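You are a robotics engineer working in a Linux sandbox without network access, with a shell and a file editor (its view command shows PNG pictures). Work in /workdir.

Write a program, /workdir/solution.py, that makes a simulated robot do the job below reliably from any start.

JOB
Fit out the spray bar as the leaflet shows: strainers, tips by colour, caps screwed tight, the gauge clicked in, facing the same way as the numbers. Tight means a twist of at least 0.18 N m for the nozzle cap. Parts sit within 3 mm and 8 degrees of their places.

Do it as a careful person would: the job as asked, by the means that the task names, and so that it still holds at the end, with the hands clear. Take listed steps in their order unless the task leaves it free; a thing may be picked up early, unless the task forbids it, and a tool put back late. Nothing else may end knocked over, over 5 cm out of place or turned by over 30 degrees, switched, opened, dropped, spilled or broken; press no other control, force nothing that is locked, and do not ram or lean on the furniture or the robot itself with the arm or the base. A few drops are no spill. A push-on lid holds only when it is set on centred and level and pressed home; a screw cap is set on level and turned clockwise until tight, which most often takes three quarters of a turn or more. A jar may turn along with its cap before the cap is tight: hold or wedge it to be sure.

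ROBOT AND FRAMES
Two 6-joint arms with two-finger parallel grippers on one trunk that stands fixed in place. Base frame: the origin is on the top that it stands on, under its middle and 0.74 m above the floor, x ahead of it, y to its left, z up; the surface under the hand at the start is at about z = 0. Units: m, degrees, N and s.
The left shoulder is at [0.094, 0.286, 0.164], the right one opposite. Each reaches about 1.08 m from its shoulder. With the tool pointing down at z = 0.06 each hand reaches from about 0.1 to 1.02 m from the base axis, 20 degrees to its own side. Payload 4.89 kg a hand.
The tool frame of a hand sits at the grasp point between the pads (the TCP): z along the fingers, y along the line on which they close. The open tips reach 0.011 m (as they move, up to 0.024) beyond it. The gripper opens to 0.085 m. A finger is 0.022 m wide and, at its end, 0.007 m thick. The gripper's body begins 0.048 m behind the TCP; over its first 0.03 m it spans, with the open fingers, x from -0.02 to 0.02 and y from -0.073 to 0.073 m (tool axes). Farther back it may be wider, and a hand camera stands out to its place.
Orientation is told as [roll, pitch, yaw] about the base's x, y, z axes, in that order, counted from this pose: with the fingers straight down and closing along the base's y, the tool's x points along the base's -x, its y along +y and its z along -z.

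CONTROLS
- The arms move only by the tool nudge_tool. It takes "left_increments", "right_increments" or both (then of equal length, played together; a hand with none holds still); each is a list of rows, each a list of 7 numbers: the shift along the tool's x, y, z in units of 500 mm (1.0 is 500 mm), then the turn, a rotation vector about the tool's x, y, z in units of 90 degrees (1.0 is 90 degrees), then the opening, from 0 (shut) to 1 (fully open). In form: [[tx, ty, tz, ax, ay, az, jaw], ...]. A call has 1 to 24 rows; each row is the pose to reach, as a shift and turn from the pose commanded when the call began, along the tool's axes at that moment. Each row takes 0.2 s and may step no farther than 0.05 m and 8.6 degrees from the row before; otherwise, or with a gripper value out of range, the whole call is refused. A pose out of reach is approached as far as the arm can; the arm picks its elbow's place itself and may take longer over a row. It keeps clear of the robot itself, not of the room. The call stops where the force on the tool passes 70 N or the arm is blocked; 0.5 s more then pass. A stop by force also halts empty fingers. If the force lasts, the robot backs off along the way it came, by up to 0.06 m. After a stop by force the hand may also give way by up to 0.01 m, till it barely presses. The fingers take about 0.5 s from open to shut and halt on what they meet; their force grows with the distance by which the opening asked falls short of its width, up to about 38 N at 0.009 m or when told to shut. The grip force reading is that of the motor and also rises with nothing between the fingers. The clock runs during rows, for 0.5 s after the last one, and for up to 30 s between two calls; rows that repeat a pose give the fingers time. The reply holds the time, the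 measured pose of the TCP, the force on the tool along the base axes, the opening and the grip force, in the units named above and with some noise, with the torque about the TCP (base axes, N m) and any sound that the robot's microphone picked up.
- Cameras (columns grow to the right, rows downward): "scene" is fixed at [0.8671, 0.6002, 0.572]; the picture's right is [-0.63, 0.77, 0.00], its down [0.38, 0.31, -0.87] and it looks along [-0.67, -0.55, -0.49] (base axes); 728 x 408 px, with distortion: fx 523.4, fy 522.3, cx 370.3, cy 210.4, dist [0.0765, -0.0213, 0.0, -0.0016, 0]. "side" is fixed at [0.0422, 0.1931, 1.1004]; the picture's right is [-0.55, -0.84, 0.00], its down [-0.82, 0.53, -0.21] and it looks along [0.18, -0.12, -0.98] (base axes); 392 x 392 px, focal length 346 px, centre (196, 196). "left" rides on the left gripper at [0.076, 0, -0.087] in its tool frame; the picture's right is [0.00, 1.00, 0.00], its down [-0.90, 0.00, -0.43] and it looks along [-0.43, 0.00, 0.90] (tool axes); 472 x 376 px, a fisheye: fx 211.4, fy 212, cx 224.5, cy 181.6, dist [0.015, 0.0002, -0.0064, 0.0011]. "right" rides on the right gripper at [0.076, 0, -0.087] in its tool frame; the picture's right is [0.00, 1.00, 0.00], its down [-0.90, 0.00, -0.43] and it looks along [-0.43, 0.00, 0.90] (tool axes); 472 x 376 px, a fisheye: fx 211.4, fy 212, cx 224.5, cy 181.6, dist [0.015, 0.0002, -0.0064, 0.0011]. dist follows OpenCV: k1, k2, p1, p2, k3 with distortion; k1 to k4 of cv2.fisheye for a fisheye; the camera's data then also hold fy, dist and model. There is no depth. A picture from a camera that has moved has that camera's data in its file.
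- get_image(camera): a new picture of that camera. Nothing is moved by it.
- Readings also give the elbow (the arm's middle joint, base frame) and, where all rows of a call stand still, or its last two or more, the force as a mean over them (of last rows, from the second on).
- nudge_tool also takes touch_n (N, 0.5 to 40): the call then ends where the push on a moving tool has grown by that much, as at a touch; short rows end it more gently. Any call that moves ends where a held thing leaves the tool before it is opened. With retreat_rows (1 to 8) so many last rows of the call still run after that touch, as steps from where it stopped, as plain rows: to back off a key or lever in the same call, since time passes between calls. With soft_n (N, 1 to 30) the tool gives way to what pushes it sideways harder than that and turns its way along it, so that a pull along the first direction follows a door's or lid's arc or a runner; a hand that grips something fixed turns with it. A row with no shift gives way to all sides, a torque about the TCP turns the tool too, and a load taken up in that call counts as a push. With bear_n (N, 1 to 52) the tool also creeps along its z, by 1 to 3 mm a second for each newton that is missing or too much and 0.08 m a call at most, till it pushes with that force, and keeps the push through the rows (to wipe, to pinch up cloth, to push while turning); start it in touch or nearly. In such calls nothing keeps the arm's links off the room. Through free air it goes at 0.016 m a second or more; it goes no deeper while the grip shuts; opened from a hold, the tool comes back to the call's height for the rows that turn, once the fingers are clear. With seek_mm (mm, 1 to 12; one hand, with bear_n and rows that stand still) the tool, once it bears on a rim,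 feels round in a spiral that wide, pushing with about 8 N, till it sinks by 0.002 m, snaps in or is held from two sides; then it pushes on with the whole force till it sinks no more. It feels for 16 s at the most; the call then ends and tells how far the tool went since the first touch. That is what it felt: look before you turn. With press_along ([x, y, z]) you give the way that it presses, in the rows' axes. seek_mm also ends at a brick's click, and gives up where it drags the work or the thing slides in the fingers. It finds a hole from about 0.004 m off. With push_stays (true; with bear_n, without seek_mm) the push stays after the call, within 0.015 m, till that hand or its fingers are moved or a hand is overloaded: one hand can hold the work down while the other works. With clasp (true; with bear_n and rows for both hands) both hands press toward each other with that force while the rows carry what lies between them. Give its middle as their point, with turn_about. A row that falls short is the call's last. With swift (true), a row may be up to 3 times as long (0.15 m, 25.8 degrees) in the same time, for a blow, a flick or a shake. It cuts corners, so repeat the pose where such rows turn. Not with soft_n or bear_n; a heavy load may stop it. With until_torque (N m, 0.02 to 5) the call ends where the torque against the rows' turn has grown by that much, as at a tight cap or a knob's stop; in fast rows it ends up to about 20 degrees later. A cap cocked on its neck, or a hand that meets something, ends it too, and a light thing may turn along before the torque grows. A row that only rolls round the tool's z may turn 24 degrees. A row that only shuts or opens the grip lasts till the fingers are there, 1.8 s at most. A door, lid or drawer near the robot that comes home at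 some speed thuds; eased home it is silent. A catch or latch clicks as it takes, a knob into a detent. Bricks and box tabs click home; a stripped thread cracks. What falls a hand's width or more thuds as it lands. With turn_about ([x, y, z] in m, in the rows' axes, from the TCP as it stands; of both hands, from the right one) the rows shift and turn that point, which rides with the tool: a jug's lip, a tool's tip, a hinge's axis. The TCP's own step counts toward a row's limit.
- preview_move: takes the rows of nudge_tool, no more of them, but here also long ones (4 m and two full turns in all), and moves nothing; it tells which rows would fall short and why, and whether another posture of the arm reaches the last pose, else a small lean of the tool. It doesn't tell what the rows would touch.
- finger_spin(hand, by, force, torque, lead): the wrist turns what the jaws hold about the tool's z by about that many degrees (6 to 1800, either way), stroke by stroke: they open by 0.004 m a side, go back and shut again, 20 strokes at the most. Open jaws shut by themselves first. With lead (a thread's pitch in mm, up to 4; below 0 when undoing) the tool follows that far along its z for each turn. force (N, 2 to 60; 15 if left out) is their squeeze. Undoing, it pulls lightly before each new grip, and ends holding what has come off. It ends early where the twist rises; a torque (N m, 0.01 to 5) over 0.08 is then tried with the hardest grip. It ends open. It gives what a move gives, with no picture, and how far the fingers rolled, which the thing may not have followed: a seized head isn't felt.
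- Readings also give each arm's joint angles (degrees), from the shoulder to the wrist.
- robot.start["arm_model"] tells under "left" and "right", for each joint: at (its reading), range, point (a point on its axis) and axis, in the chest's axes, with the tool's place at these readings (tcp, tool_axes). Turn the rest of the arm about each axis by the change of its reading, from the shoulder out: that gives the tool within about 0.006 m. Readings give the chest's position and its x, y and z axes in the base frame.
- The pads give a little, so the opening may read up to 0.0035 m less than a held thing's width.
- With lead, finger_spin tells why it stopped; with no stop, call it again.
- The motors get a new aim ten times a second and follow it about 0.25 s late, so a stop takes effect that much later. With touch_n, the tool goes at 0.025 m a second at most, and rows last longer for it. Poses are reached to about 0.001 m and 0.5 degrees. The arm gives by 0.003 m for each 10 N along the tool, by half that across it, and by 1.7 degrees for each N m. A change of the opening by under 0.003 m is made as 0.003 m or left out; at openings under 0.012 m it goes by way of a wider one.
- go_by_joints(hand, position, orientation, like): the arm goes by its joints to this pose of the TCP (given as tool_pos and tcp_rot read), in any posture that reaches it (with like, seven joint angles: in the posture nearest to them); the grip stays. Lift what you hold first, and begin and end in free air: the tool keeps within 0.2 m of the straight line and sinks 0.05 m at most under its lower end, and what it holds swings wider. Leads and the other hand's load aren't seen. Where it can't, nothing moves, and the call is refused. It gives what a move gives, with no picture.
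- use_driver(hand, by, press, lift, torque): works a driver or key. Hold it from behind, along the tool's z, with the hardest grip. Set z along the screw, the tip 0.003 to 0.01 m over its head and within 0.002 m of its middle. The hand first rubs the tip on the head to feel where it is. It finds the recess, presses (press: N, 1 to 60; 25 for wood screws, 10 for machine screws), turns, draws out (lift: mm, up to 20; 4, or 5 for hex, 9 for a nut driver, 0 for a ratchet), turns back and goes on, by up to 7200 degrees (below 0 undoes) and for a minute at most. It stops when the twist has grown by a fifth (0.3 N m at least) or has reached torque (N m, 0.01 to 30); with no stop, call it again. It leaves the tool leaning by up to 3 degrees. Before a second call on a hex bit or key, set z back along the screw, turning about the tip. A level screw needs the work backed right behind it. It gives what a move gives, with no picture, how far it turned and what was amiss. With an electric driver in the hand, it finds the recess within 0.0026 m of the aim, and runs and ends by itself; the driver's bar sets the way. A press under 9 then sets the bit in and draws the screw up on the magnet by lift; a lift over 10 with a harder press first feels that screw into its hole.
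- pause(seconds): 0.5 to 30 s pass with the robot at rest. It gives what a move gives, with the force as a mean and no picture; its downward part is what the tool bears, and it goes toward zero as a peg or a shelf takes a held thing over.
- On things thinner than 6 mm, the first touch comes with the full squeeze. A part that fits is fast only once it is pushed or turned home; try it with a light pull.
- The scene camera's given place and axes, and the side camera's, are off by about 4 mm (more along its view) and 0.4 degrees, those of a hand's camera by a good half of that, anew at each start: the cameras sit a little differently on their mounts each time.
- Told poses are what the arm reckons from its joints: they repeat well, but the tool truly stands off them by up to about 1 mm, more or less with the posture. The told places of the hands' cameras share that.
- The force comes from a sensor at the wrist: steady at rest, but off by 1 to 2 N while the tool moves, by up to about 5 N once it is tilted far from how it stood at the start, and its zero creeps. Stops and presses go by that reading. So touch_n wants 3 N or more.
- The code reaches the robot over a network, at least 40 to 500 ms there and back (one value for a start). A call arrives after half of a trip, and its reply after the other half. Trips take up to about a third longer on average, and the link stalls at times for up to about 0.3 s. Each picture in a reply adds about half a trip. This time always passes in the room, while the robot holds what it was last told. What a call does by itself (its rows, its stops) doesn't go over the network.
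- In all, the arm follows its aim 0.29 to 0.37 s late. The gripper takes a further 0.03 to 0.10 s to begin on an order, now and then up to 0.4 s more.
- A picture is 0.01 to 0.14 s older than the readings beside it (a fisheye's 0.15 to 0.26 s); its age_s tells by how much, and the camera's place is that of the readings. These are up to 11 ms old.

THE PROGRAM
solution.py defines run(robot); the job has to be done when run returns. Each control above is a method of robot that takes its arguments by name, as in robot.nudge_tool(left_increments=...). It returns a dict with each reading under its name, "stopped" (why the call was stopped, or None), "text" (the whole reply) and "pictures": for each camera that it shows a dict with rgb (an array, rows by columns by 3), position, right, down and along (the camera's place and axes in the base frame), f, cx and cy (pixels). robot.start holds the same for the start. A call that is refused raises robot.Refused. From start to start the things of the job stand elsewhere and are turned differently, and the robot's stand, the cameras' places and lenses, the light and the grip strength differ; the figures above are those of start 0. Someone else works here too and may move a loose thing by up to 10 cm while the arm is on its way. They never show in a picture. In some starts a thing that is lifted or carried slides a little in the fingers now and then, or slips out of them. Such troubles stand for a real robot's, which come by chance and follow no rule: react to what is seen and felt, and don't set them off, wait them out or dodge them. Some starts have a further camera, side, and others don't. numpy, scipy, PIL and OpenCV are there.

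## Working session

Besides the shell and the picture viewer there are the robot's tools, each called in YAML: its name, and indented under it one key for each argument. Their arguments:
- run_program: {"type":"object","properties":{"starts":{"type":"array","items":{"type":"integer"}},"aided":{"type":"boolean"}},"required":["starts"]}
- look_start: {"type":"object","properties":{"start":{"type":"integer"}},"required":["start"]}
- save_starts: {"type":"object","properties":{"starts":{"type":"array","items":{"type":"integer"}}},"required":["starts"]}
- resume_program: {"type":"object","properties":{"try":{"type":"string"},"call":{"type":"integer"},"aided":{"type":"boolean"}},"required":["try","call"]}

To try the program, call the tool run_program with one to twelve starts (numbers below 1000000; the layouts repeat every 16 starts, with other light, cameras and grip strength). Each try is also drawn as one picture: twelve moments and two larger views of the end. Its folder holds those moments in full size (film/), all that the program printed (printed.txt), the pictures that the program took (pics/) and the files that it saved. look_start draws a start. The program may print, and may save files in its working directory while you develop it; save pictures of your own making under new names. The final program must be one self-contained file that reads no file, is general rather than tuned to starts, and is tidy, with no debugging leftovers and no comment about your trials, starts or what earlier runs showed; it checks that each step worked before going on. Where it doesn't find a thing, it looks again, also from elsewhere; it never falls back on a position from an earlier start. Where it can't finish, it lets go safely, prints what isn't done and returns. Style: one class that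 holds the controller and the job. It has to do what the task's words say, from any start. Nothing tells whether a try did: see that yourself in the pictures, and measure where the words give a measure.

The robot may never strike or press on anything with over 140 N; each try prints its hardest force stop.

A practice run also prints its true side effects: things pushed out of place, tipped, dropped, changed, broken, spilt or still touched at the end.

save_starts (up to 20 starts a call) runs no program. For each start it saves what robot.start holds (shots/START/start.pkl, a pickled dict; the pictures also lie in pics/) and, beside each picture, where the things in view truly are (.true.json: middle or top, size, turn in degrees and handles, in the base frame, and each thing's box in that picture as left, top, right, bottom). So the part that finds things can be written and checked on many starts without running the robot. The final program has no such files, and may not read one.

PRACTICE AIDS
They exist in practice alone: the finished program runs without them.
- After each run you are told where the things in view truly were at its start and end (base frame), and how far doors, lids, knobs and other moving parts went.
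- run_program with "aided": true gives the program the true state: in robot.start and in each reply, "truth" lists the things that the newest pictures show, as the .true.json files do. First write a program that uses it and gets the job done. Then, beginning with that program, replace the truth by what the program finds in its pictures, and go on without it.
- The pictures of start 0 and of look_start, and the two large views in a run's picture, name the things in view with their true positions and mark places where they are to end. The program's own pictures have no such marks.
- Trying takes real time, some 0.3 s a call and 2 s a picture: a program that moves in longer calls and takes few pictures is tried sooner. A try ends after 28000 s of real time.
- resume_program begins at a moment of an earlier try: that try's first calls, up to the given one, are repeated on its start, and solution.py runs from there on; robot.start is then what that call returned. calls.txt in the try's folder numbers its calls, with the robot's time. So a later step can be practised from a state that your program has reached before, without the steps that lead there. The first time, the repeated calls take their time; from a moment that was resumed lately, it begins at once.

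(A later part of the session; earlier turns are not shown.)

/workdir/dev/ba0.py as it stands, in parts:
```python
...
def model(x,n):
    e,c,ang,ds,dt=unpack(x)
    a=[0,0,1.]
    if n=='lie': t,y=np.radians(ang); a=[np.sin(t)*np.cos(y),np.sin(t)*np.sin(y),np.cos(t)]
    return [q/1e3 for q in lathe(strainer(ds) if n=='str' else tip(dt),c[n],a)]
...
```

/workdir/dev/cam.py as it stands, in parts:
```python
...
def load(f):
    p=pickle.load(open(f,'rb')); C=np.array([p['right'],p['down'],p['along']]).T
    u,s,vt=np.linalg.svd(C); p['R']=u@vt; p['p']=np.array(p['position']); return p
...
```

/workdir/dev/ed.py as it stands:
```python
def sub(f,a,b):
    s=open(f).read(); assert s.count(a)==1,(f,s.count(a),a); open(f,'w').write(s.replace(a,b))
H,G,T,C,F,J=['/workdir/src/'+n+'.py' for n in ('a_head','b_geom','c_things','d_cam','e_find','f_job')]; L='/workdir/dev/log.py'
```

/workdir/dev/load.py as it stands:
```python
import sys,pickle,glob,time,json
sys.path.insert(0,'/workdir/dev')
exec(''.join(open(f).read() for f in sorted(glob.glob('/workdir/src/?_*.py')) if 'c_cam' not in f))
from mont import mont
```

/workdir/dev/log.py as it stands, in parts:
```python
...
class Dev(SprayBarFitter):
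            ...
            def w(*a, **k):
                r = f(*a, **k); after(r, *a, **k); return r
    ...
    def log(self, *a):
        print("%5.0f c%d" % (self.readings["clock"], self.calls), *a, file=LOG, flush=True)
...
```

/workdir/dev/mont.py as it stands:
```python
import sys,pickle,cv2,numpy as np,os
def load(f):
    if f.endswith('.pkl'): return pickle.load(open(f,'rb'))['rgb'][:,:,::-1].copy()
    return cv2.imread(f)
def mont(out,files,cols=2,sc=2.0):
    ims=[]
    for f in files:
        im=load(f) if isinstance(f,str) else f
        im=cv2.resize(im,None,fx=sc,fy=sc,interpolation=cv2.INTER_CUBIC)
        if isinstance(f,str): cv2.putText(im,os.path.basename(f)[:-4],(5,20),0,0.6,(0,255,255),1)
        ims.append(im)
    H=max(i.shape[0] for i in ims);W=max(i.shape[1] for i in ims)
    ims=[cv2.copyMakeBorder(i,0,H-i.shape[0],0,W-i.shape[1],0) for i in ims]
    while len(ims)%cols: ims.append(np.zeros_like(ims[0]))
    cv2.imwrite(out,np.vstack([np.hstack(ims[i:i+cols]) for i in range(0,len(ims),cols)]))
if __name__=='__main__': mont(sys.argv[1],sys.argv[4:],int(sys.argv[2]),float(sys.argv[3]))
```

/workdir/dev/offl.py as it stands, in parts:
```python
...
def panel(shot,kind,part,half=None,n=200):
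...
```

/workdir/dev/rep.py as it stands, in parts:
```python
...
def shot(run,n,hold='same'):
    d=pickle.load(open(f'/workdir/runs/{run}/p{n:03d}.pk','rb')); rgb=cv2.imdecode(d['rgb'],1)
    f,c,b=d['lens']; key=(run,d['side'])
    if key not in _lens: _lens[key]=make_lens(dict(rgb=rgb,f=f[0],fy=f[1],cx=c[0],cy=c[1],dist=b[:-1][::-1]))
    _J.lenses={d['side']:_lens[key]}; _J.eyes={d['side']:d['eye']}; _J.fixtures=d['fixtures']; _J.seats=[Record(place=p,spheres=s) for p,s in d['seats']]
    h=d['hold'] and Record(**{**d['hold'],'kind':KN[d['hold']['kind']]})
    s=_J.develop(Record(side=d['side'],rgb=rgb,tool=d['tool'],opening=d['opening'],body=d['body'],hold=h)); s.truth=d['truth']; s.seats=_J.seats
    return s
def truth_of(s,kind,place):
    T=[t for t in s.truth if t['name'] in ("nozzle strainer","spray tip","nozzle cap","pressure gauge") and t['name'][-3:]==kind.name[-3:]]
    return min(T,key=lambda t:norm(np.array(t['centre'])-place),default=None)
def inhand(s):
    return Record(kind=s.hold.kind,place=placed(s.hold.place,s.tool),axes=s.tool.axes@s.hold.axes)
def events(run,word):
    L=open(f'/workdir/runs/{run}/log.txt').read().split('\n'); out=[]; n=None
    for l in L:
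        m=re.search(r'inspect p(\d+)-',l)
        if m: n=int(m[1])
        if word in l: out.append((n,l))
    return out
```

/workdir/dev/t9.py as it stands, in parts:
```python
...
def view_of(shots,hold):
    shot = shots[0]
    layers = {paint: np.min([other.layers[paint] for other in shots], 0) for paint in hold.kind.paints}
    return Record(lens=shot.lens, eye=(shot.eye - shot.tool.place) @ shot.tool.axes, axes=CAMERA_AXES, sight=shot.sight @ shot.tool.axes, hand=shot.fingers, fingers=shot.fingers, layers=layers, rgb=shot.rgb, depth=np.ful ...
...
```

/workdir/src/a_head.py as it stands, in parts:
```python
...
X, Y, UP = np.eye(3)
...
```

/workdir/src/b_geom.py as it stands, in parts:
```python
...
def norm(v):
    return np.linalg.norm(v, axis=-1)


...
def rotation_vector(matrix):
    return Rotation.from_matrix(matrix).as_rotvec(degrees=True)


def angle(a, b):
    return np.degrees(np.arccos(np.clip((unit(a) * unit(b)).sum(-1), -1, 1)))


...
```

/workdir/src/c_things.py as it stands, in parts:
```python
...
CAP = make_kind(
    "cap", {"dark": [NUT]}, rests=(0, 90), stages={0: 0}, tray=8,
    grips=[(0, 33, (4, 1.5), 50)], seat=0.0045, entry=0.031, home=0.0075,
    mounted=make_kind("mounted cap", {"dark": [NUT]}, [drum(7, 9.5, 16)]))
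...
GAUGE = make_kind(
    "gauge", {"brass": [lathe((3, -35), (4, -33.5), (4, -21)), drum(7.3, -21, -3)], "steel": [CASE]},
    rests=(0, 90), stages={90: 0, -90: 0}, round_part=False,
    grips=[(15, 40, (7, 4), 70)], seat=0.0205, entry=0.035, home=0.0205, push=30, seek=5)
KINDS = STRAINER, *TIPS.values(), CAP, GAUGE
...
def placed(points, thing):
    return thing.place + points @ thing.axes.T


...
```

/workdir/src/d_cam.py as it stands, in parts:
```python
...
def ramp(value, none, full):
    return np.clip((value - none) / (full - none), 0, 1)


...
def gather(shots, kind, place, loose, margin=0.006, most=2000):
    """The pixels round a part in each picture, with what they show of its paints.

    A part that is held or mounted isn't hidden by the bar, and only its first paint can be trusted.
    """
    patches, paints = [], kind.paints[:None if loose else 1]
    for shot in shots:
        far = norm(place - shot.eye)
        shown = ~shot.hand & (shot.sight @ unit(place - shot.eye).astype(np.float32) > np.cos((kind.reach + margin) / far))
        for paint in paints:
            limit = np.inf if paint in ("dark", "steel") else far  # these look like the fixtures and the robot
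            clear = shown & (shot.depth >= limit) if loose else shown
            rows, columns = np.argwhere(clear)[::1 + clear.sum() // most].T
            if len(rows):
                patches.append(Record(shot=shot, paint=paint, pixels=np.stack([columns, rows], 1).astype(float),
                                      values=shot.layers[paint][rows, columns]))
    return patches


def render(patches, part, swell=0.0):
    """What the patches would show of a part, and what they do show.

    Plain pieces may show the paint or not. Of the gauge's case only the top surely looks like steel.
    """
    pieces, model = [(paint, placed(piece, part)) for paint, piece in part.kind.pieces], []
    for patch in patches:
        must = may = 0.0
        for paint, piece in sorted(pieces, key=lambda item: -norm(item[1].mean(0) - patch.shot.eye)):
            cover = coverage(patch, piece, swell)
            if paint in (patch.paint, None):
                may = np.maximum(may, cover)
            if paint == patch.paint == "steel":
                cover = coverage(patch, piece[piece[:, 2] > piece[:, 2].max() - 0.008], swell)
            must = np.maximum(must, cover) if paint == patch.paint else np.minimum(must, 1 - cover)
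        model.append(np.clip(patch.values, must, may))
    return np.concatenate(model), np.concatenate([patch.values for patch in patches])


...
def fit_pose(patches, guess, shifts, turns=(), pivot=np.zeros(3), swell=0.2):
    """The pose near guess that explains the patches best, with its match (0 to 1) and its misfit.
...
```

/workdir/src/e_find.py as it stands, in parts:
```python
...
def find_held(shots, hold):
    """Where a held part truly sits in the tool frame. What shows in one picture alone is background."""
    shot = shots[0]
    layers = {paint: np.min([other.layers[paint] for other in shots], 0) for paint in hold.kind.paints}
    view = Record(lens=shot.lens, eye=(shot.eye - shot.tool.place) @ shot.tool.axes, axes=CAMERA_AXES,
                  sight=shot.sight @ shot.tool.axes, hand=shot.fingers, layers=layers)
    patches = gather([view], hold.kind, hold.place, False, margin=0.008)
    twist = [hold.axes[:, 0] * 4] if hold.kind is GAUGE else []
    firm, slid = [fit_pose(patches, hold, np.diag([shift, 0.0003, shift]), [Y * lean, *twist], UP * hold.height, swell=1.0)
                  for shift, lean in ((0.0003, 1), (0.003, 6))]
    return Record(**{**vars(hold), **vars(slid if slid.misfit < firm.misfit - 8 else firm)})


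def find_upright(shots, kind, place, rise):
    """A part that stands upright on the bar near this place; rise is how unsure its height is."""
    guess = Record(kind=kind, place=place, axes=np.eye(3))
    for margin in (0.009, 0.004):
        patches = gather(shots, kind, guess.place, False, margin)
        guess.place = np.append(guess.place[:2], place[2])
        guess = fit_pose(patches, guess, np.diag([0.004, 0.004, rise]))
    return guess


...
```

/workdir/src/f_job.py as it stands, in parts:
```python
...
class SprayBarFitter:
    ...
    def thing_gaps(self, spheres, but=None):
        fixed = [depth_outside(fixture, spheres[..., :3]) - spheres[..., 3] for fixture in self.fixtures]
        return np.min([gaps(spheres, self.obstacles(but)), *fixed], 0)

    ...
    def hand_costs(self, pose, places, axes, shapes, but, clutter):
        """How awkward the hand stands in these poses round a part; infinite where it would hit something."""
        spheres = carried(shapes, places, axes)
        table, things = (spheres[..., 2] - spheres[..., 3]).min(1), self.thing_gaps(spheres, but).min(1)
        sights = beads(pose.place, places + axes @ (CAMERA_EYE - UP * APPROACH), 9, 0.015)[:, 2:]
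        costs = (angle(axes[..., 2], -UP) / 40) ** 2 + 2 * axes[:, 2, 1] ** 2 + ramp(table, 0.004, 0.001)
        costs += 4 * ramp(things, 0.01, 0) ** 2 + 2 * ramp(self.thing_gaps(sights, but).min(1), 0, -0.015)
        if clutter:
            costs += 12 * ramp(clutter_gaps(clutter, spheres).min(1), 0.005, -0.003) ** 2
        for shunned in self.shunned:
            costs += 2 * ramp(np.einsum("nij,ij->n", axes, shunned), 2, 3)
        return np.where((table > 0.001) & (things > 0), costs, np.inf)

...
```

```bash
cd /workdir && export OMP_NUM_THREADS=1 && cat > dev/t33.py <<'E'
exec(open('/workdir/dev/t9.py').read().split("if __name__")[0])
P=[]
for a in sys.argv[1:]:
    r,s,n=a.split('_'); run=f'{r}_start{s}'; n=int(n)
    ss=[shot(run,n),shot(run,n+1)]; h=ss[0].hold; v=view_of(ss,h); f=find_held(ss,h)
    P.append(np.hstack([panel(ss[1],h.kind,inhand(ss[1]),n=170)[:,:170],panel(v,h.kind,h,n=170),panel(v,h.kind,f,n=170)[:,170:]]))
while len(P)%2: P.append(P[0]*0)
cv2.imwrite('v/a.png',np.vstack([np.hstack(P[k:k+2]) for k in range(0,len(P),2)]))
E
python3 dev/t33.py 014_32_45 014_32_61 014_32_67 014_35_45 014_36_75 014_37_45 014_43_43 014_43_49 014_32_79 014_37_69 014_42_79 014_35_99; grep -A4 "held d.* -2[45]\.\|held d.* -1[345]\." runs/014_start3[267]/log.txt | cut -c14-150 | head -40
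```

```text
t32/log.txt:  324 c166   held d (0.3 -0.0 3.0) turn [  0. -24.   0.] m0.94 tilt 24.2 TRUE-old(tool) (1.7 0.7 0.8) t0 y-34
t32/log.txt-  324 c166   upright mounted strainer (300.2 20.5 66.0) m0.97 d (0.1 0.1 0.2) TRUE-est (-0.2 -0.5 -0.0) t0 y130
t32/log.txt-  328 c169     > stopped in row 14 (right hand): TOUCH on  F [0.5, 1.2, 1.4] op 0.013
t32/log.txt-  332 c169   lowered short 3.0 F [0.5, 1.2, 1.4]
t32/log.txt-  332 c170     > stopped in row 2 (right hand): it sank and bears again, or is held from two sides;  the right tool went sinc

t32/log.txt:  474 c234   held d (-1.0 -0.0 2.8) turn [  0.  -25.3   0. ] m0.92 tilt 25.4 TRUE-old(tool) (0.5 0.4 0.9) t2 y-20
t32/log.txt-  474 c234   upright mounted strainer (301.4 -44.5 65.4) m0.96 d (1.5 1.1 -0.4) TRUE-est (-1.4 -0.5 0.6) t0 y44
t32/log.txt-  478 c237     > stopped in row 14 (right hand): TOUCH on  F [0.2, 1.7, 2.3] op 0.013
t32/log.txt-  481 c237   lowered short 3.2 F [0.2, 1.7, 2.3]
t32/log.txt-  481 c238     > stopped in row 2 (right hand): it sank and bears again, or is held from two sides;  the right tool went sinc

t32/log.txt:  528 c257   held d (-0.7 -0.0 4.0) turn [  0.  -13.2   0. ] m0.83 tilt 13.1 TRUE-old(tool) (0.0 -0.5 0.5) t0 y-169
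t32/log.txt-  528 c257   upright mounted strainer (300.1 -110.3 65.8) m0.96 d (-0.3 -0.3 0.0) TRUE-est (-0.1 0.3 0.2) t0 y47
t32/log.txt-  536 c260   lowered short -1.4 F [1.9, 0.1, 2.2]
t32/log.txt-  542 c266   inspect p69-70 [[-13, -40, -60], [-13, 40, -60]]
t32/log.txt-  542 c266   upright mounted tip (299.6 -110.0 83.2) m0.97 d (-0.9 -0.1 -0.6) TRUE-est (0.4 0.0 0.8) t0 y-166

t36/log.txt:  747 c295   held d (-1.4 -0.0 3.9) turn [  0.  -14.7   0. ] m0.81 tilt 14.8 TRUE-old(tool) (-0.6 0.3 -0.2) t0 y114
t36/log.txt-  747 c295   upright mounted strainer (300.1 85.1 66.1) m0.96 d (-0.5 -0.3 0.3) TRUE-est (0.9 -0.1 -0.1) t1 y0
t36/log.txt-  752 c298     > stopped in row 15 (left hand): TOUCH on   F [1.2, -1.9, 0.7] op 0.0133
t36/log.txt-  756 c298   lowered short 0.6 F [1.2, -1.9, 0.7]
t36/log.txt-  764 c304   inspect p77-78 [[-13, -40, -60], [-14, 41, -60]]

t37/log.txt:  342 c162   held d (-0.5 0.1 4.0) turn [  0.  -14.6   0. ] m0.86 tilt 14.6 TRUE-old(tool) (-0.4 0.6 0.4) t1 y-153
t37/log.txt-  342 c162   upright mounted strainer (299.8 20.6 65.3) m0.96 d (-0.3 -0.2 -0.5) TRUE-est (0.2 -0.6 0.7) t0 y-133
t37/log.txt-  346 c165     > stopped in row 15 (left hand): TOUCH on   F [0.0, -0.5, 1.6] op 0.0132
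t37/log.txt-  350 c165   lowered short 1.5 F [0.0, -0.5, 1.6]
t37/log.txt-  358 c171   inspect p47-48 [[-14, -39, -60], [-13, 40, -60]]
```

View /workdir/v/a.png

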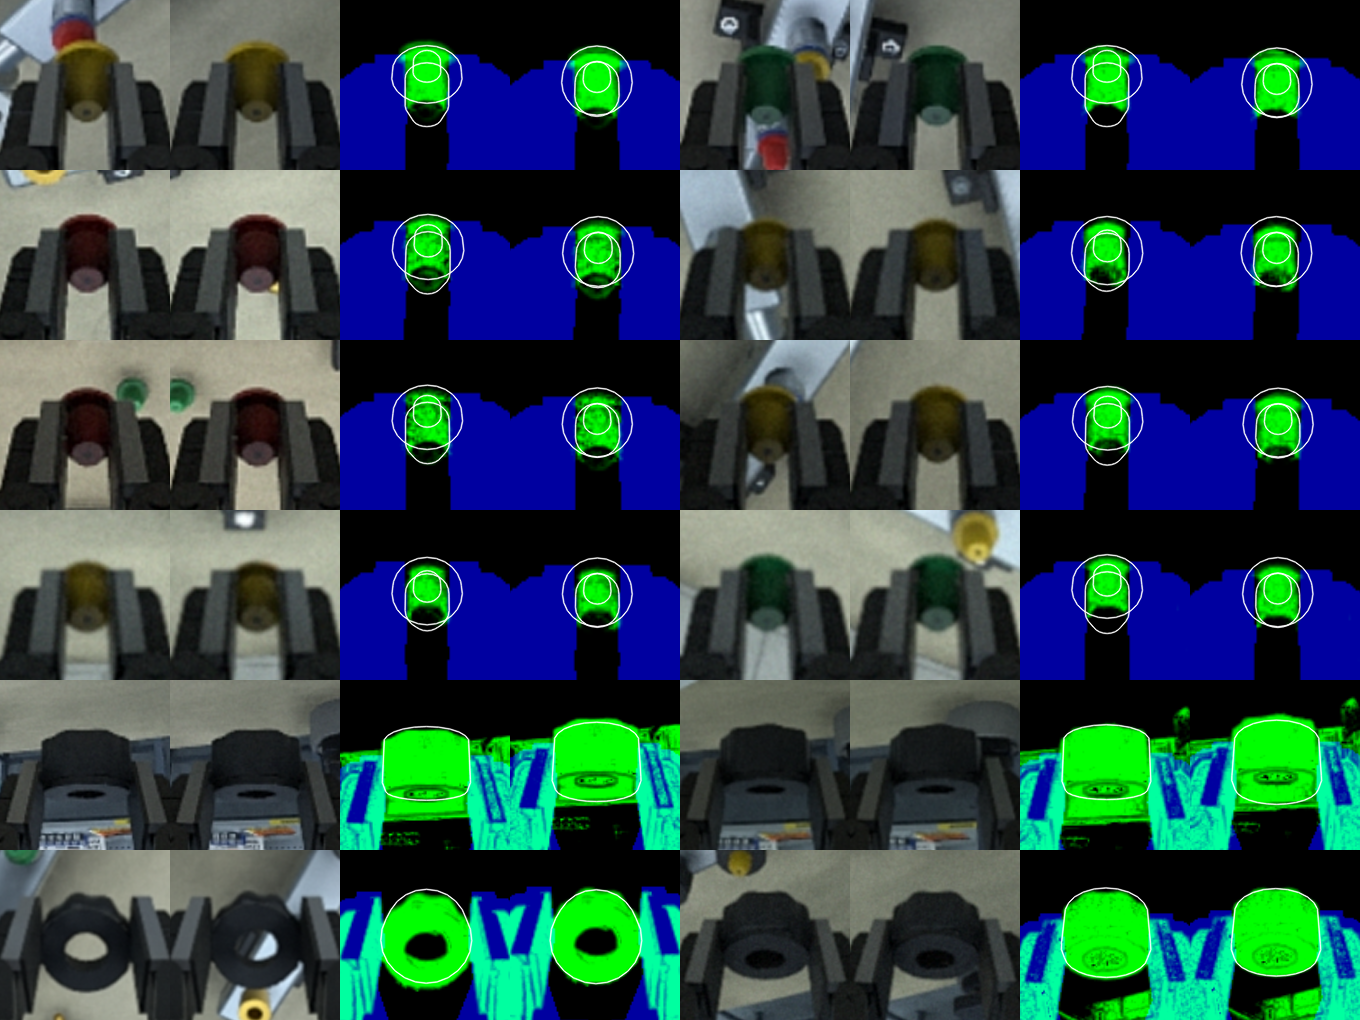

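```bash
cd /workdir && export OMP_NUM_THREADS=1 && cat > /tmp/e4.py <<'E'
exec(open('dev/ed.py').read())
sub(C,'''                patches.append(Record(shot=shot, paint=paint, pixels=np.stack([columns, rows], 1).astype(float),
                                      values=shot.layers[paint][rows, columns]))''',
'''                patches.append(Record(shot=shot, paint=paint, pixels=np.stack([columns, rows], 1).astype(float),
                                      values=shot.layers[paint][rows, columns], missing=0.0, stray=0.0))''')
sub(C,"        model.append(np.clip(patch.values, must, may))","        model.append(np.clip(patch.values, must - patch.missing, may + patch.stray))")
sub(C,'''    Plain pieces may show the paint or not. Of the gauge's case only the top surely looks like steel.
''','''    Plain pieces may show the paint or not. Of the gauge's case only the top surely looks like steel.
    Each patch tells how much paint may be missing on the part, and how much may stray beside it.
''')
s=open(F).read(); a=s.index("    twist = [hold.axes[:, 0] * 4]"); b=s.index("def find_upright")
s=s[:a]+'''    for patch in patches:  # glare washes colours out, and the room behind a cap may be as dark as the cap
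        patch.missing, patch.stray = (0.0, 1.0) if hold.kind is CAP else (1.0, 0.0)
    lengthwise = hold.axes[:, 2]
    ways = np.array([lengthwise * 0.004, np.cross(Y, lengthwise) * 0.0015, Y * 0.0003])
    turns = np.array([Y * 6, hold.axes[:, 0] * 4] if hold.kind is GAUGE else [Y * 3])
    firm, slid = [fit_pose(patches, hold, ways * share, turns * share, UP * hold.height, swell=1.0) for share in (0.15, 1)]
    return Record(**{**vars(hold), **vars(slid if slid.misfit < firm.misfit - 8 else firm)})


'''+s[b:]
open(F,'w').write(s)
sub(J,"costs += 4 * ramp(things, 0.01, 0) ** 2 + 2 * ramp(self.thing_gaps(sights, but).min(1), 0, -0.015)",
"costs += 4 * ramp(things, 0.01, 0) ** 2 + 6 * ramp(things, 0.003, 0) ** 2\n        costs += 2 * ramp(self.thing_gaps(sights, but).min(1), 0, -0.015)")
E
python3 /tmp/e4.py; cat > dev/t34.py <<'E'
exec(open('/workdir/dev/rep.py').read())
out=[]
for run in sys.argv[2:]:
    for n,l in events(run,'held d'):
        ss=[shot(run,n),shot(run,n+1)]; h=ss[0].hold; t=truth_of(ss[1],h.kind,inhand(ss[1]).place)
        if t is None or angle(inhand(ss[1]).axes[:,2],UP)>10: continue
        for s in ss: s.layers={k:s.layers[k] for k in h.kind.paints}; s.depth=None; s.rgb=None
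        out.append((run,n,h.kind.name,[Record(lens=Record(focal=s.lens.focal,centre=s.lens.centre,bend=s.lens.bend),eye=s.eye,tool=s.tool,sight=s.sight.astype(np.float16)if k==0 else None,fingers=s.fingers,layers={k:v.astype(np.float16) for k,v in s.layers.items()}) for k,s in enumerate(ss)],{**vars(h),'kind':None},t))
pickle.dump(out,open(sys.argv[1],'wb'))
E
(python3 dev/t34.py /tmp/h1.pk $(ls runs | grep '^013') & python3 dev/t34.py /tmp/h2.pk $(ls runs | grep '^014') ; wait); ls -la /tmp/h?.pk
cat > dev/t35.py <<'E'
exec(open('/workdir/dev/load.py').read())
KN={k.name:k for k in KINDS}; E={}
for f in sys.argv[1:]:
  for run,n,name,ss,h,t in pickle.load(open(f,'rb')):
    h=Record(**{**h,'kind':KN[name]}); ss[0].sight=ss[0].sight.astype(np.float32)
    for s in ss: s.layers={k:v.astype(np.float32) for k,v in s.layers.items()}
    g=find_held(ss,h); tool=ss[1].tool; T=np.array(t['centre'])
    e0,e1=[(placed(x.place,tool)-T)*1e3 for x in (h,g)]; tr=norm(rotation_vector(g.axes@h.axes.T))
    E.setdefault(name[-3:],[]).append((norm(e0[:2]),abs(e0[2]),norm(e1[:2]),abs(e1[2]),tr))
    if norm(g.place-h.place)>0.001 or tr>2 or norm(e0)>2.6: print(run[2:3],run[9:],n,name,'lean',h.lean,'before lat %.1f z %.1f after lat %.1f z %.1f turn %.1f'%(norm(e0[:2]),e0[2],norm(e1[:2]),e1[2],tr),'true tilt',t['tilt'])
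for k,v in E.items(): print(k,len(v),np.mean(v,0).round(2))
E
(python3 dev/t35.py /tmp/h1.pk >/tmp/o1 & python3 dev/t35.py /tmp/h2.pk > /tmp/o2; wait; cat /tmp/o1 /tmp/o2)
```

```text
-rw-r--r-- 1 agent agent 426202132 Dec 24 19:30 /tmp/h1.pk
-rw-r--r-- 1 agent agent 283425704 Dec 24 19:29 /tmp/h2.pk
3 20 97 cap lean 20 before lat 0.4 z 3.2 after lat 0.3 z 3.2 turn 0.0 true tilt 1
3 20 99 cap lean 20 before lat 0.5 z 3.5 after lat 0.4 z 3.6 turn 0.0 true tilt 0
3 22 79 cap lean 0 before lat 0.5 z 1.0 after lat 0.7 z -6.8 turn 0.3 true tilt 0
3 23 95 cap lean 40 before lat 0.4 z 2.6 after lat 0.3 z 2.5 turn 0.1 true tilt 1
3 23 101 cap lean 30 before lat 0.5 z 5.4 after lat 0.6 z 5.2 turn 0.0 true tilt 1
3 23 103 cap lean 30 before lat 0.9 z 4.6 after lat 0.9 z 4.6 turn 0.0 true tilt 1
3 23 107 cap lean 20 before lat 1.5 z 8.2 after lat 1.6 z 7.9 turn 0.0 true tilt 1
3 23 109 cap lean 20 before lat 1.6 z 7.0 after lat 1.6 z 7.0 turn 0.0 true tilt 0
3 23 119 cap lean -10 before lat 2.8 z 3.6 after lat 2.8 z 3.6 turn 0.0 true tilt 1
3 23 121 cap lean -10 before lat 3.3 z 3.2 after lat 3.3 z 3.2 turn 0.0 true tilt 0
3 23 131 cap lean -10 before lat 3.1 z 3.8 after lat 3.1 z 3.8 turn 0.0 true tilt 0
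3 23 133 cap lean -10 before lat 3.5 z 3.4 after lat 3.4 z 3.5 turn 0.0 true tilt 0
3 23 143 cap lean 40 before lat 0.5 z 8.6 after lat 0.4 z 8.4 turn 0.1 true tilt 0
3 23 149 cap lean -40 before lat 7.2 z 3.4 after lat 6.8 z 1.4 turn 2.6 true tilt 1
3 25 79 gauge lean -50 before lat 0.5 z 3.2 after lat 0.5 z 3.2 turn 0.0 true tilt 0
3 31 41 yellow tip lean 10 before lat 0.8 z 2.7 after lat 0.8 z 2.7 turn 0.0 true tilt 0
ner 47 [0.65 0.32 0.65 0.31 0.  ]
tip 44 [0.57 0.6  0.57 0.6  0.  ]
cap 101 [0.79 1.05 0.78 1.11 0.04]
uge 6 [0.84 1.47 0.85 1.46 0.04]
4 32 107 cap lean 50 before lat 2.3 z 2.2 after lat 2.3 z 2.1 turn 0.0 true tilt 8
4 35 37 yellow tip lean 20 before lat 2.8 z 2.7 after lat 1.8 z 6.7 turn 0.9 true tilt 70
4 36 57 red tip lean -10 before lat 2.3 z 3.2 after lat 2.3 z 3.1 turn 0.0 true tilt 31
4 38 25 strainer lean 10 before lat 6.7 z -1.0 after lat 6.7 z -1.0 turn 0.0 true tilt 38
4 38 53 yellow tip lean 10 before lat 3.4 z 0.2 after lat 2.0 z 6.5 turn 0.6 true tilt 32
4 42 79 cap lean 20 before lat 1.3 z -2.9 after lat 1.2 z -2.8 turn 0.1 true tilt 5
4 47 25 strainer lean 40 before lat 2.8 z -1.3 after lat 0.6 z -1.1 turn 0.2 true tilt 6
ner 48 [0.8  0.41 0.75 0.39 0.01]
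tip 45 [0.89 0.63 0.83 0.85 0.03]
cap 40 [0.7  0.52 0.7  0.53 0.02]
```

```bash
cd /workdir && export OMP_NUM_THREADS=1 && python3 dev/t33.py 013_20_97 013_22_79 013_23_95 013_23_101 013_23_107 013_23_121 013_23_143 013_23_149 013_31_41 014_42_79; grep -A7 "inspect p9[57]-\|inspect p10[17]-" runs/013_start23/log.txt | cut -c1-140 | head -30
```

```text
  653 c336   inspect p95-96 [[-8, 40, -58], [-9, -60, -57]]
  653 c336   held d (0.2 0.6 0.2) turn [0.  0.1 0. ] m0.86 tilt 0.1 TRUE-old(tool) (-1.4 0.1 2.2) t1 y-13
  653 c336   upright mounted tip (300.5 -16.1 85.1) m0.96 d (-0.2 -0.9 1.3) TRUE-est (0.5 1.1 -1.1) t0 y-65
  653 c337     >  hardest press of base, trunk or arm so far: 78 N|stops so far: 1 F [-1.3, 0.6, -0.1] op 0.0332
  655 c338     >  hardest press of base, trunk or arm so far: 78 N|stops so far: 1 F [-1.5, -0.3, 0.6] op 0.0332
  656 c339     >  hardest press of base, trunk or arm so far: 78 N|stops so far: 1 F [-1.4, -0.3, 0.2] op 0.0332
  662 c340     > stopped in row 5 (right hand): TOUCH on  hardest press of base, trunk or arm so far: 78 N|stops so far: 1 F [-2.2, 0.0, 0.9
  663 c341     > stopped in row 2 (right hand): it sank and bears again, or is held from two sides;  the right tool went since the first tou
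--
  678 c347   inspect p97-98 [[-15, 40, -61], [-15, -40, -60]]
  678 c347   upright mounted cap (300.7 -17.6 82.8) m0.85 d (-0.0 -2.1 3.8) TRUE-est (-0.7 2.6 -3.8) t0 y-14
  678 c347 !! SETBACK the cap isn't seated
  678 c347 == cap 1 try 1 real 1154
  678 c347   plan right c3.7(2.0 0.6 1.1) lean30 w33 tilt 30>30 
  678 c348     >  hardest press of base, trunk or arm so far: 78 N|stops so far: 1 F [0.6, 0.8, 0.3] op 0.0472
  683 c349     >  hardest press of base, trunk or arm so far: 78 N|stops so far: 1 F [0.8, 0.9, 0.5] op 0.0472
  684 c351     >  hardest press of base, trunk or arm so far: 78 N|stops so far: 1 F [0.5, 1.3, 0.2] op 0.0472
--
  703 c360   inspect p101-102 [[-10, -60, -58], [-9, 40, -58]]
  703 c360   held d (0.4 0.6 0.3) turn [ 0. -0.  0.] m0.86 tilt 0.1 TRUE-old(tool) (-2.8 -0.5 4.6) t1 y-91
  703 c360   upright mounted tip (299.2 -13.2 85.9) m0.72 d (-1.5 2.0 2.1) TRUE-est (1.8 -1.8 -1.9) t0 y-65
  703 c361     >  hardest press of base, trunk or arm so far: 78 N|stops so far: 1 F [1.4, 0.7, -0.1] op 0.034
  705 c362     >  hardest press of base, trunk or arm so far: 78 N|stops so far: 1 F [0.9, 1.1, 0.5] op 0.034
  706 c363     > stopped in row 13 (right hand): TOUCH on hardest press of base, trunk or arm so far: 78 N|stops so far: 1 F [1.0, 0.9, 1.2]
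  710 c364     >  the right tool went since the first touch: [-0.0029, -0.0016, -0.0003]|hardest press of base, trunk or arm so far: 78 N|st
  727 c364   felt went (-3.1 -1.8 -0.4)
--
  766 c386   inspect p107-108 [[-12, -59, -60], [-11, 40, -59]]
  766 c386   held d (0.4 0.5 0.3) turn [0.  0.1 0. ] m0.89 tilt 0.3 TRUE-old(tool) (-4.2 -0.1 7.2) t1 y-16
  766 c386   upright mounted tip (298.9 -14.9 85.8) m0.71 d (-1.8 0.3 2.0) TRUE-est (1.1 -0.1 -1.8) t0 y-65
```

View /workdir/v/a.png

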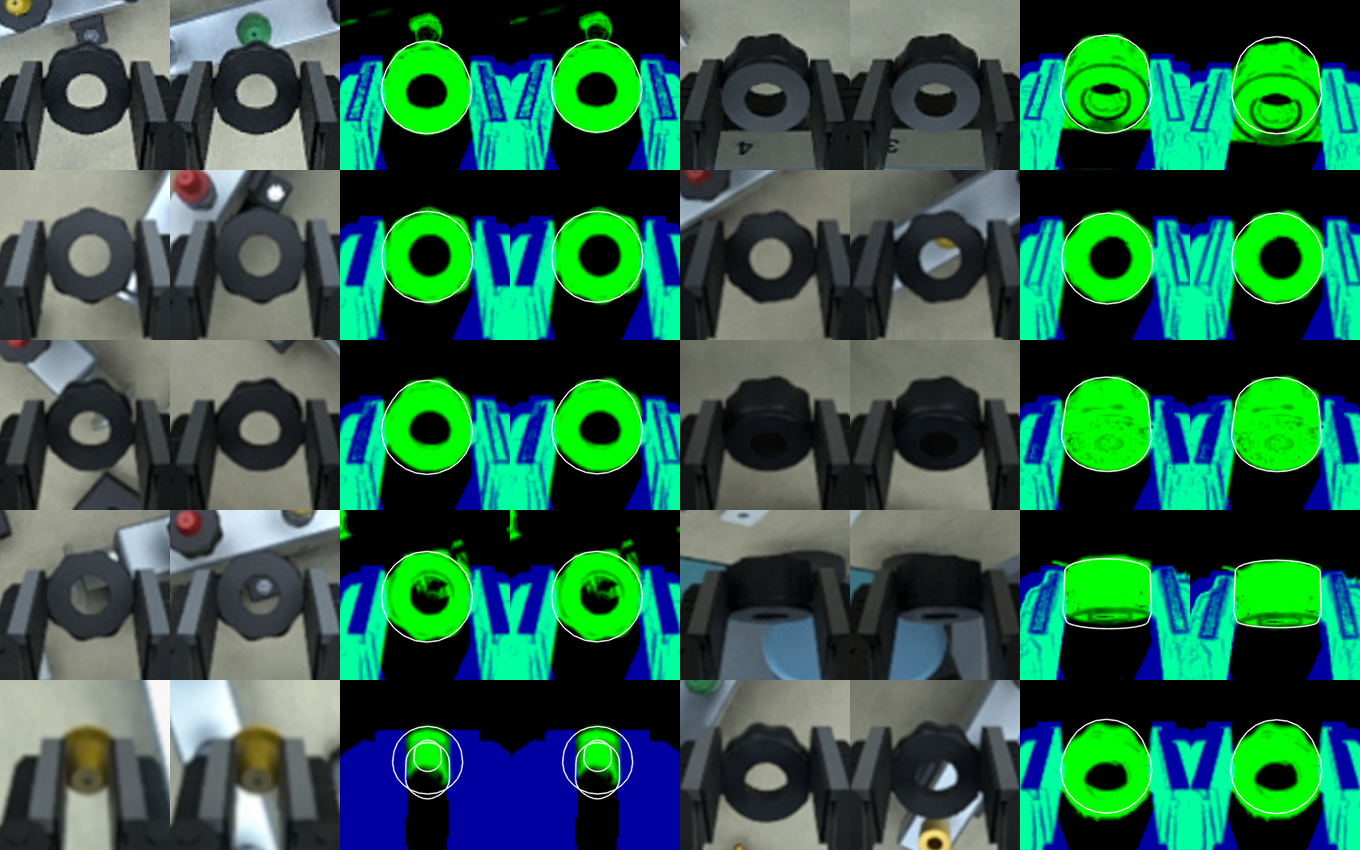

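```bash
cd /workdir && export OMP_NUM_THREADS=1 && python3 - <<'E'
exec(open('dev/ed.py').read())
sub(F,"slid if slid.misfit < firm.misfit - 8 else firm","slid if slid.misfit < 0.7 * firm.misfit - 8 else firm")
E
(python3 dev/t35.py /tmp/h1.pk >/tmp/o1 & python3 dev/t35.py /tmp/h2.pk > /tmp/o2; wait; cat /tmp/o1 /tmp/o2 | grep -v "^3 23")
cat > dev/t36.py <<'E'
import re,sys,glob,numpy as np
R={}
for f in sorted(sum([glob.glob(f'/workdir/runs/{r}_*/log.txt') for r in sys.argv[1:]],[])):
    if '013_start23' in f: continue
    for blk in open(f).read().split('== ')[1:]:
        k=blk.split(' try')[0].split()[-2]; m=re.search(r'lowered short (\S+)',blk)
        if not m or 'held d' not in blk or 'STAGE' in blk.split('closed')[0].split('plan')[-1]: continue
        rest=blk[blk.index('held d'):]; m=re.search(r'lowered short (\S+)',rest)
        if not m: continue
        s=float(m[1]); w=re.search(r'felt went \(\S+ \S+ (\S+)\)',rest); fin=s+(float(w[1]) if w else 0)
        u=re.search(r'upright mounted \w+ .*? m(\S+) d \((.*?)\) TRUE-est \((.*?)\) t(\d+)',rest[m.end():])
        R.setdefault(k,[]).append((round(fin,1),bool(w),'FAIL' if 'SETBACK' in rest else '',u and float(u[1]),u and round(np.hypot(*map(float,u[2].split()[:2])),1),u and float(u[2].split()[2]),u and int(u[4])))
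for k,v in R.items():
    print(k,len(v),'felt',sum(x[1] for x in v),'final short pct',np.percentile([x[0] for x in v if not x[2]],[0,10,50,90,97,100]).round(1))
    print('   top',sorted(v,key=lambda x:-x[0])[:8]); w=[x for x in v if x[3]]
    if w: print('   match',np.percentile([x[3] for x in w],[0,3,10,50]).round(2),'lat',np.percentile([x[4] for x in w],[50,90,97,100]),'dz',np.percentile([x[5] for x in w],[0,3,50,97,100]).round(1))
E
python3 dev/t36.py 013 014
```

```text
3 20 97 cap lean 20 before lat 0.4 z 3.2 after lat 0.3 z 3.2 turn 0.0 true tilt 1
3 20 99 cap lean 20 before lat 0.5 z 3.5 after lat 0.4 z 3.6 turn 0.0 true tilt 0
3 25 79 gauge lean -50 before lat 0.5 z 3.2 after lat 0.5 z 3.2 turn 0.0 true tilt 0
3 31 41 yellow tip lean 10 before lat 0.8 z 2.7 after lat 0.8 z 2.7 turn 0.0 true tilt 0
ner 47 [0.65 0.32 0.65 0.31 0.  ]
tip 44 [0.57 0.6  0.57 0.6  0.  ]
cap 101 [0.79 1.05 0.78 1.06 0.02]
uge 6 [0.84 1.47 0.85 1.46 0.04]
4 32 107 cap lean 50 before lat 2.3 z 2.2 after lat 2.3 z 2.1 turn 0.0 true tilt 8
4 35 37 yellow tip lean 20 before lat 2.8 z 2.7 after lat 2.6 z 3.1 turn 0.1 true tilt 70
4 36 57 red tip lean -10 before lat 2.3 z 3.2 after lat 2.3 z 3.1 turn 0.0 true tilt 31
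4 38 25 strainer lean 10 before lat 6.7 z -1.0 after lat 6.7 z -1.0 turn 0.0 true tilt 38
4 38 53 yellow tip lean 10 before lat 3.4 z 0.2 after lat 2.0 z 6.5 turn 0.6 true tilt 32
4 42 79 cap lean 20 before lat 1.3 z -2.9 after lat 1.2 z -2.8 turn 0.1 true tilt 5
4 47 25 strainer lean 40 before lat 2.8 z -1.3 after lat 2.5 z -1.3 turn 0.0 true tilt 6
ner 48 [0.8  0.41 0.79 0.39 0.  ]
tip 45 [0.89 0.63 0.85 0.77 0.02]
cap 40 [0.7  0.52 0.7  0.53 0.02]
strainer 91 felt 22 final short pct [-11.1   2.4   3.8   5.8   6.9   8. ]
   top [(8.0, False, '', 0.97, np.float64(1.6), -0.5, 0), (7.8, True, '', 0.97, np.float64(2.5), -0.6, 0), (7.0, True, '', 0.87, np.float64(2.0), 1.8, 88), (6.9, True, '', 0.98, np.float64(0.9), -1.3, 0), (6.6, True, '', 0.94, np.float64(0.6), 0.5, 0), (6.2, False, '', 0.93, np.float64(0.9), -1.1, 0), (6.1, False, '', 0.98, np.float64(0.7), 0.1, 0), (6.1, False, '', 0.93, np.float64(0.3), -1.0, 0)]
   match [0.87 0.93 0.93 0.95] lat [0.5 0.9 1.6 2.5] dz [-2.1 -1.7 -0.4  0.8  1.8]
tip 85 felt 6 final short pct [-6.4 -0.6  0.3  1.   1.7  2.6]
   top [(7.9, True, 'FAIL', None, None, None, None), (4.3, True, 'FAIL', None, None, None, None), (4.0, True, 'FAIL', None, None, None, None), (2.6, False, '', 0.96, np.float64(0.9), -1.0, 0), (2.1, False, '', 0.93, np.float64(0.3), -0.8, 0), (1.9, False, '', 0.89, np.float64(0.6), 0.7, 0), (1.5, False, '', 0.91, np.float64(1.1), -0.6, 0), (1.2, False, '', 0.89, np.float64(1.0), -0.3, 0)]
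   match [0.85 0.87 0.9  0.95] lat [0.8  1.68 2.4  3.1 ] dz [-2.5 -1.8 -0.3  1.2  1.4]
cap 98 felt 12 final short pct [-5.2 -0.3  0.3  0.9  1.   1.4]
   top [(19.2, True, 'FAIL', None, None, None, None), (19.1, True, 'FAIL', None, None, None, None), (18.6, True, 'FAIL', None, None, None, None), (3.7, False, 'FAIL', None, None, None, None), (3.6, True, 'FAIL', None, None, None, None), (2.1, True, 'FAIL', 0.95, np.float64(1.0), -1.6, 0), (1.7, False, 'FAIL', None, None, None, None), (1.4, True, '', 0.97, np.float64(0.5), 0.6, 0)]
   match [0.79 0.8  0.81 0.91] lat [0.7   1.5   1.868 3.3  ] dz [-1.6 -0.3  0.7  3.2  3.9]
gauge 6 felt 6 final short pct [-18.5 -18.  -14.4 -10.8 -10.6 -10.5]
   top [(-10.5, True, '', None, None, None, None), (-11.2, True, '', None, None, None, None), (-14.0, True, '', None, None, None, None), (-14.9, True, '', None, None, None, None), (-17.4, True, '', None, None, None, None), (-18.5, True, '', None, None, None, None)]
```

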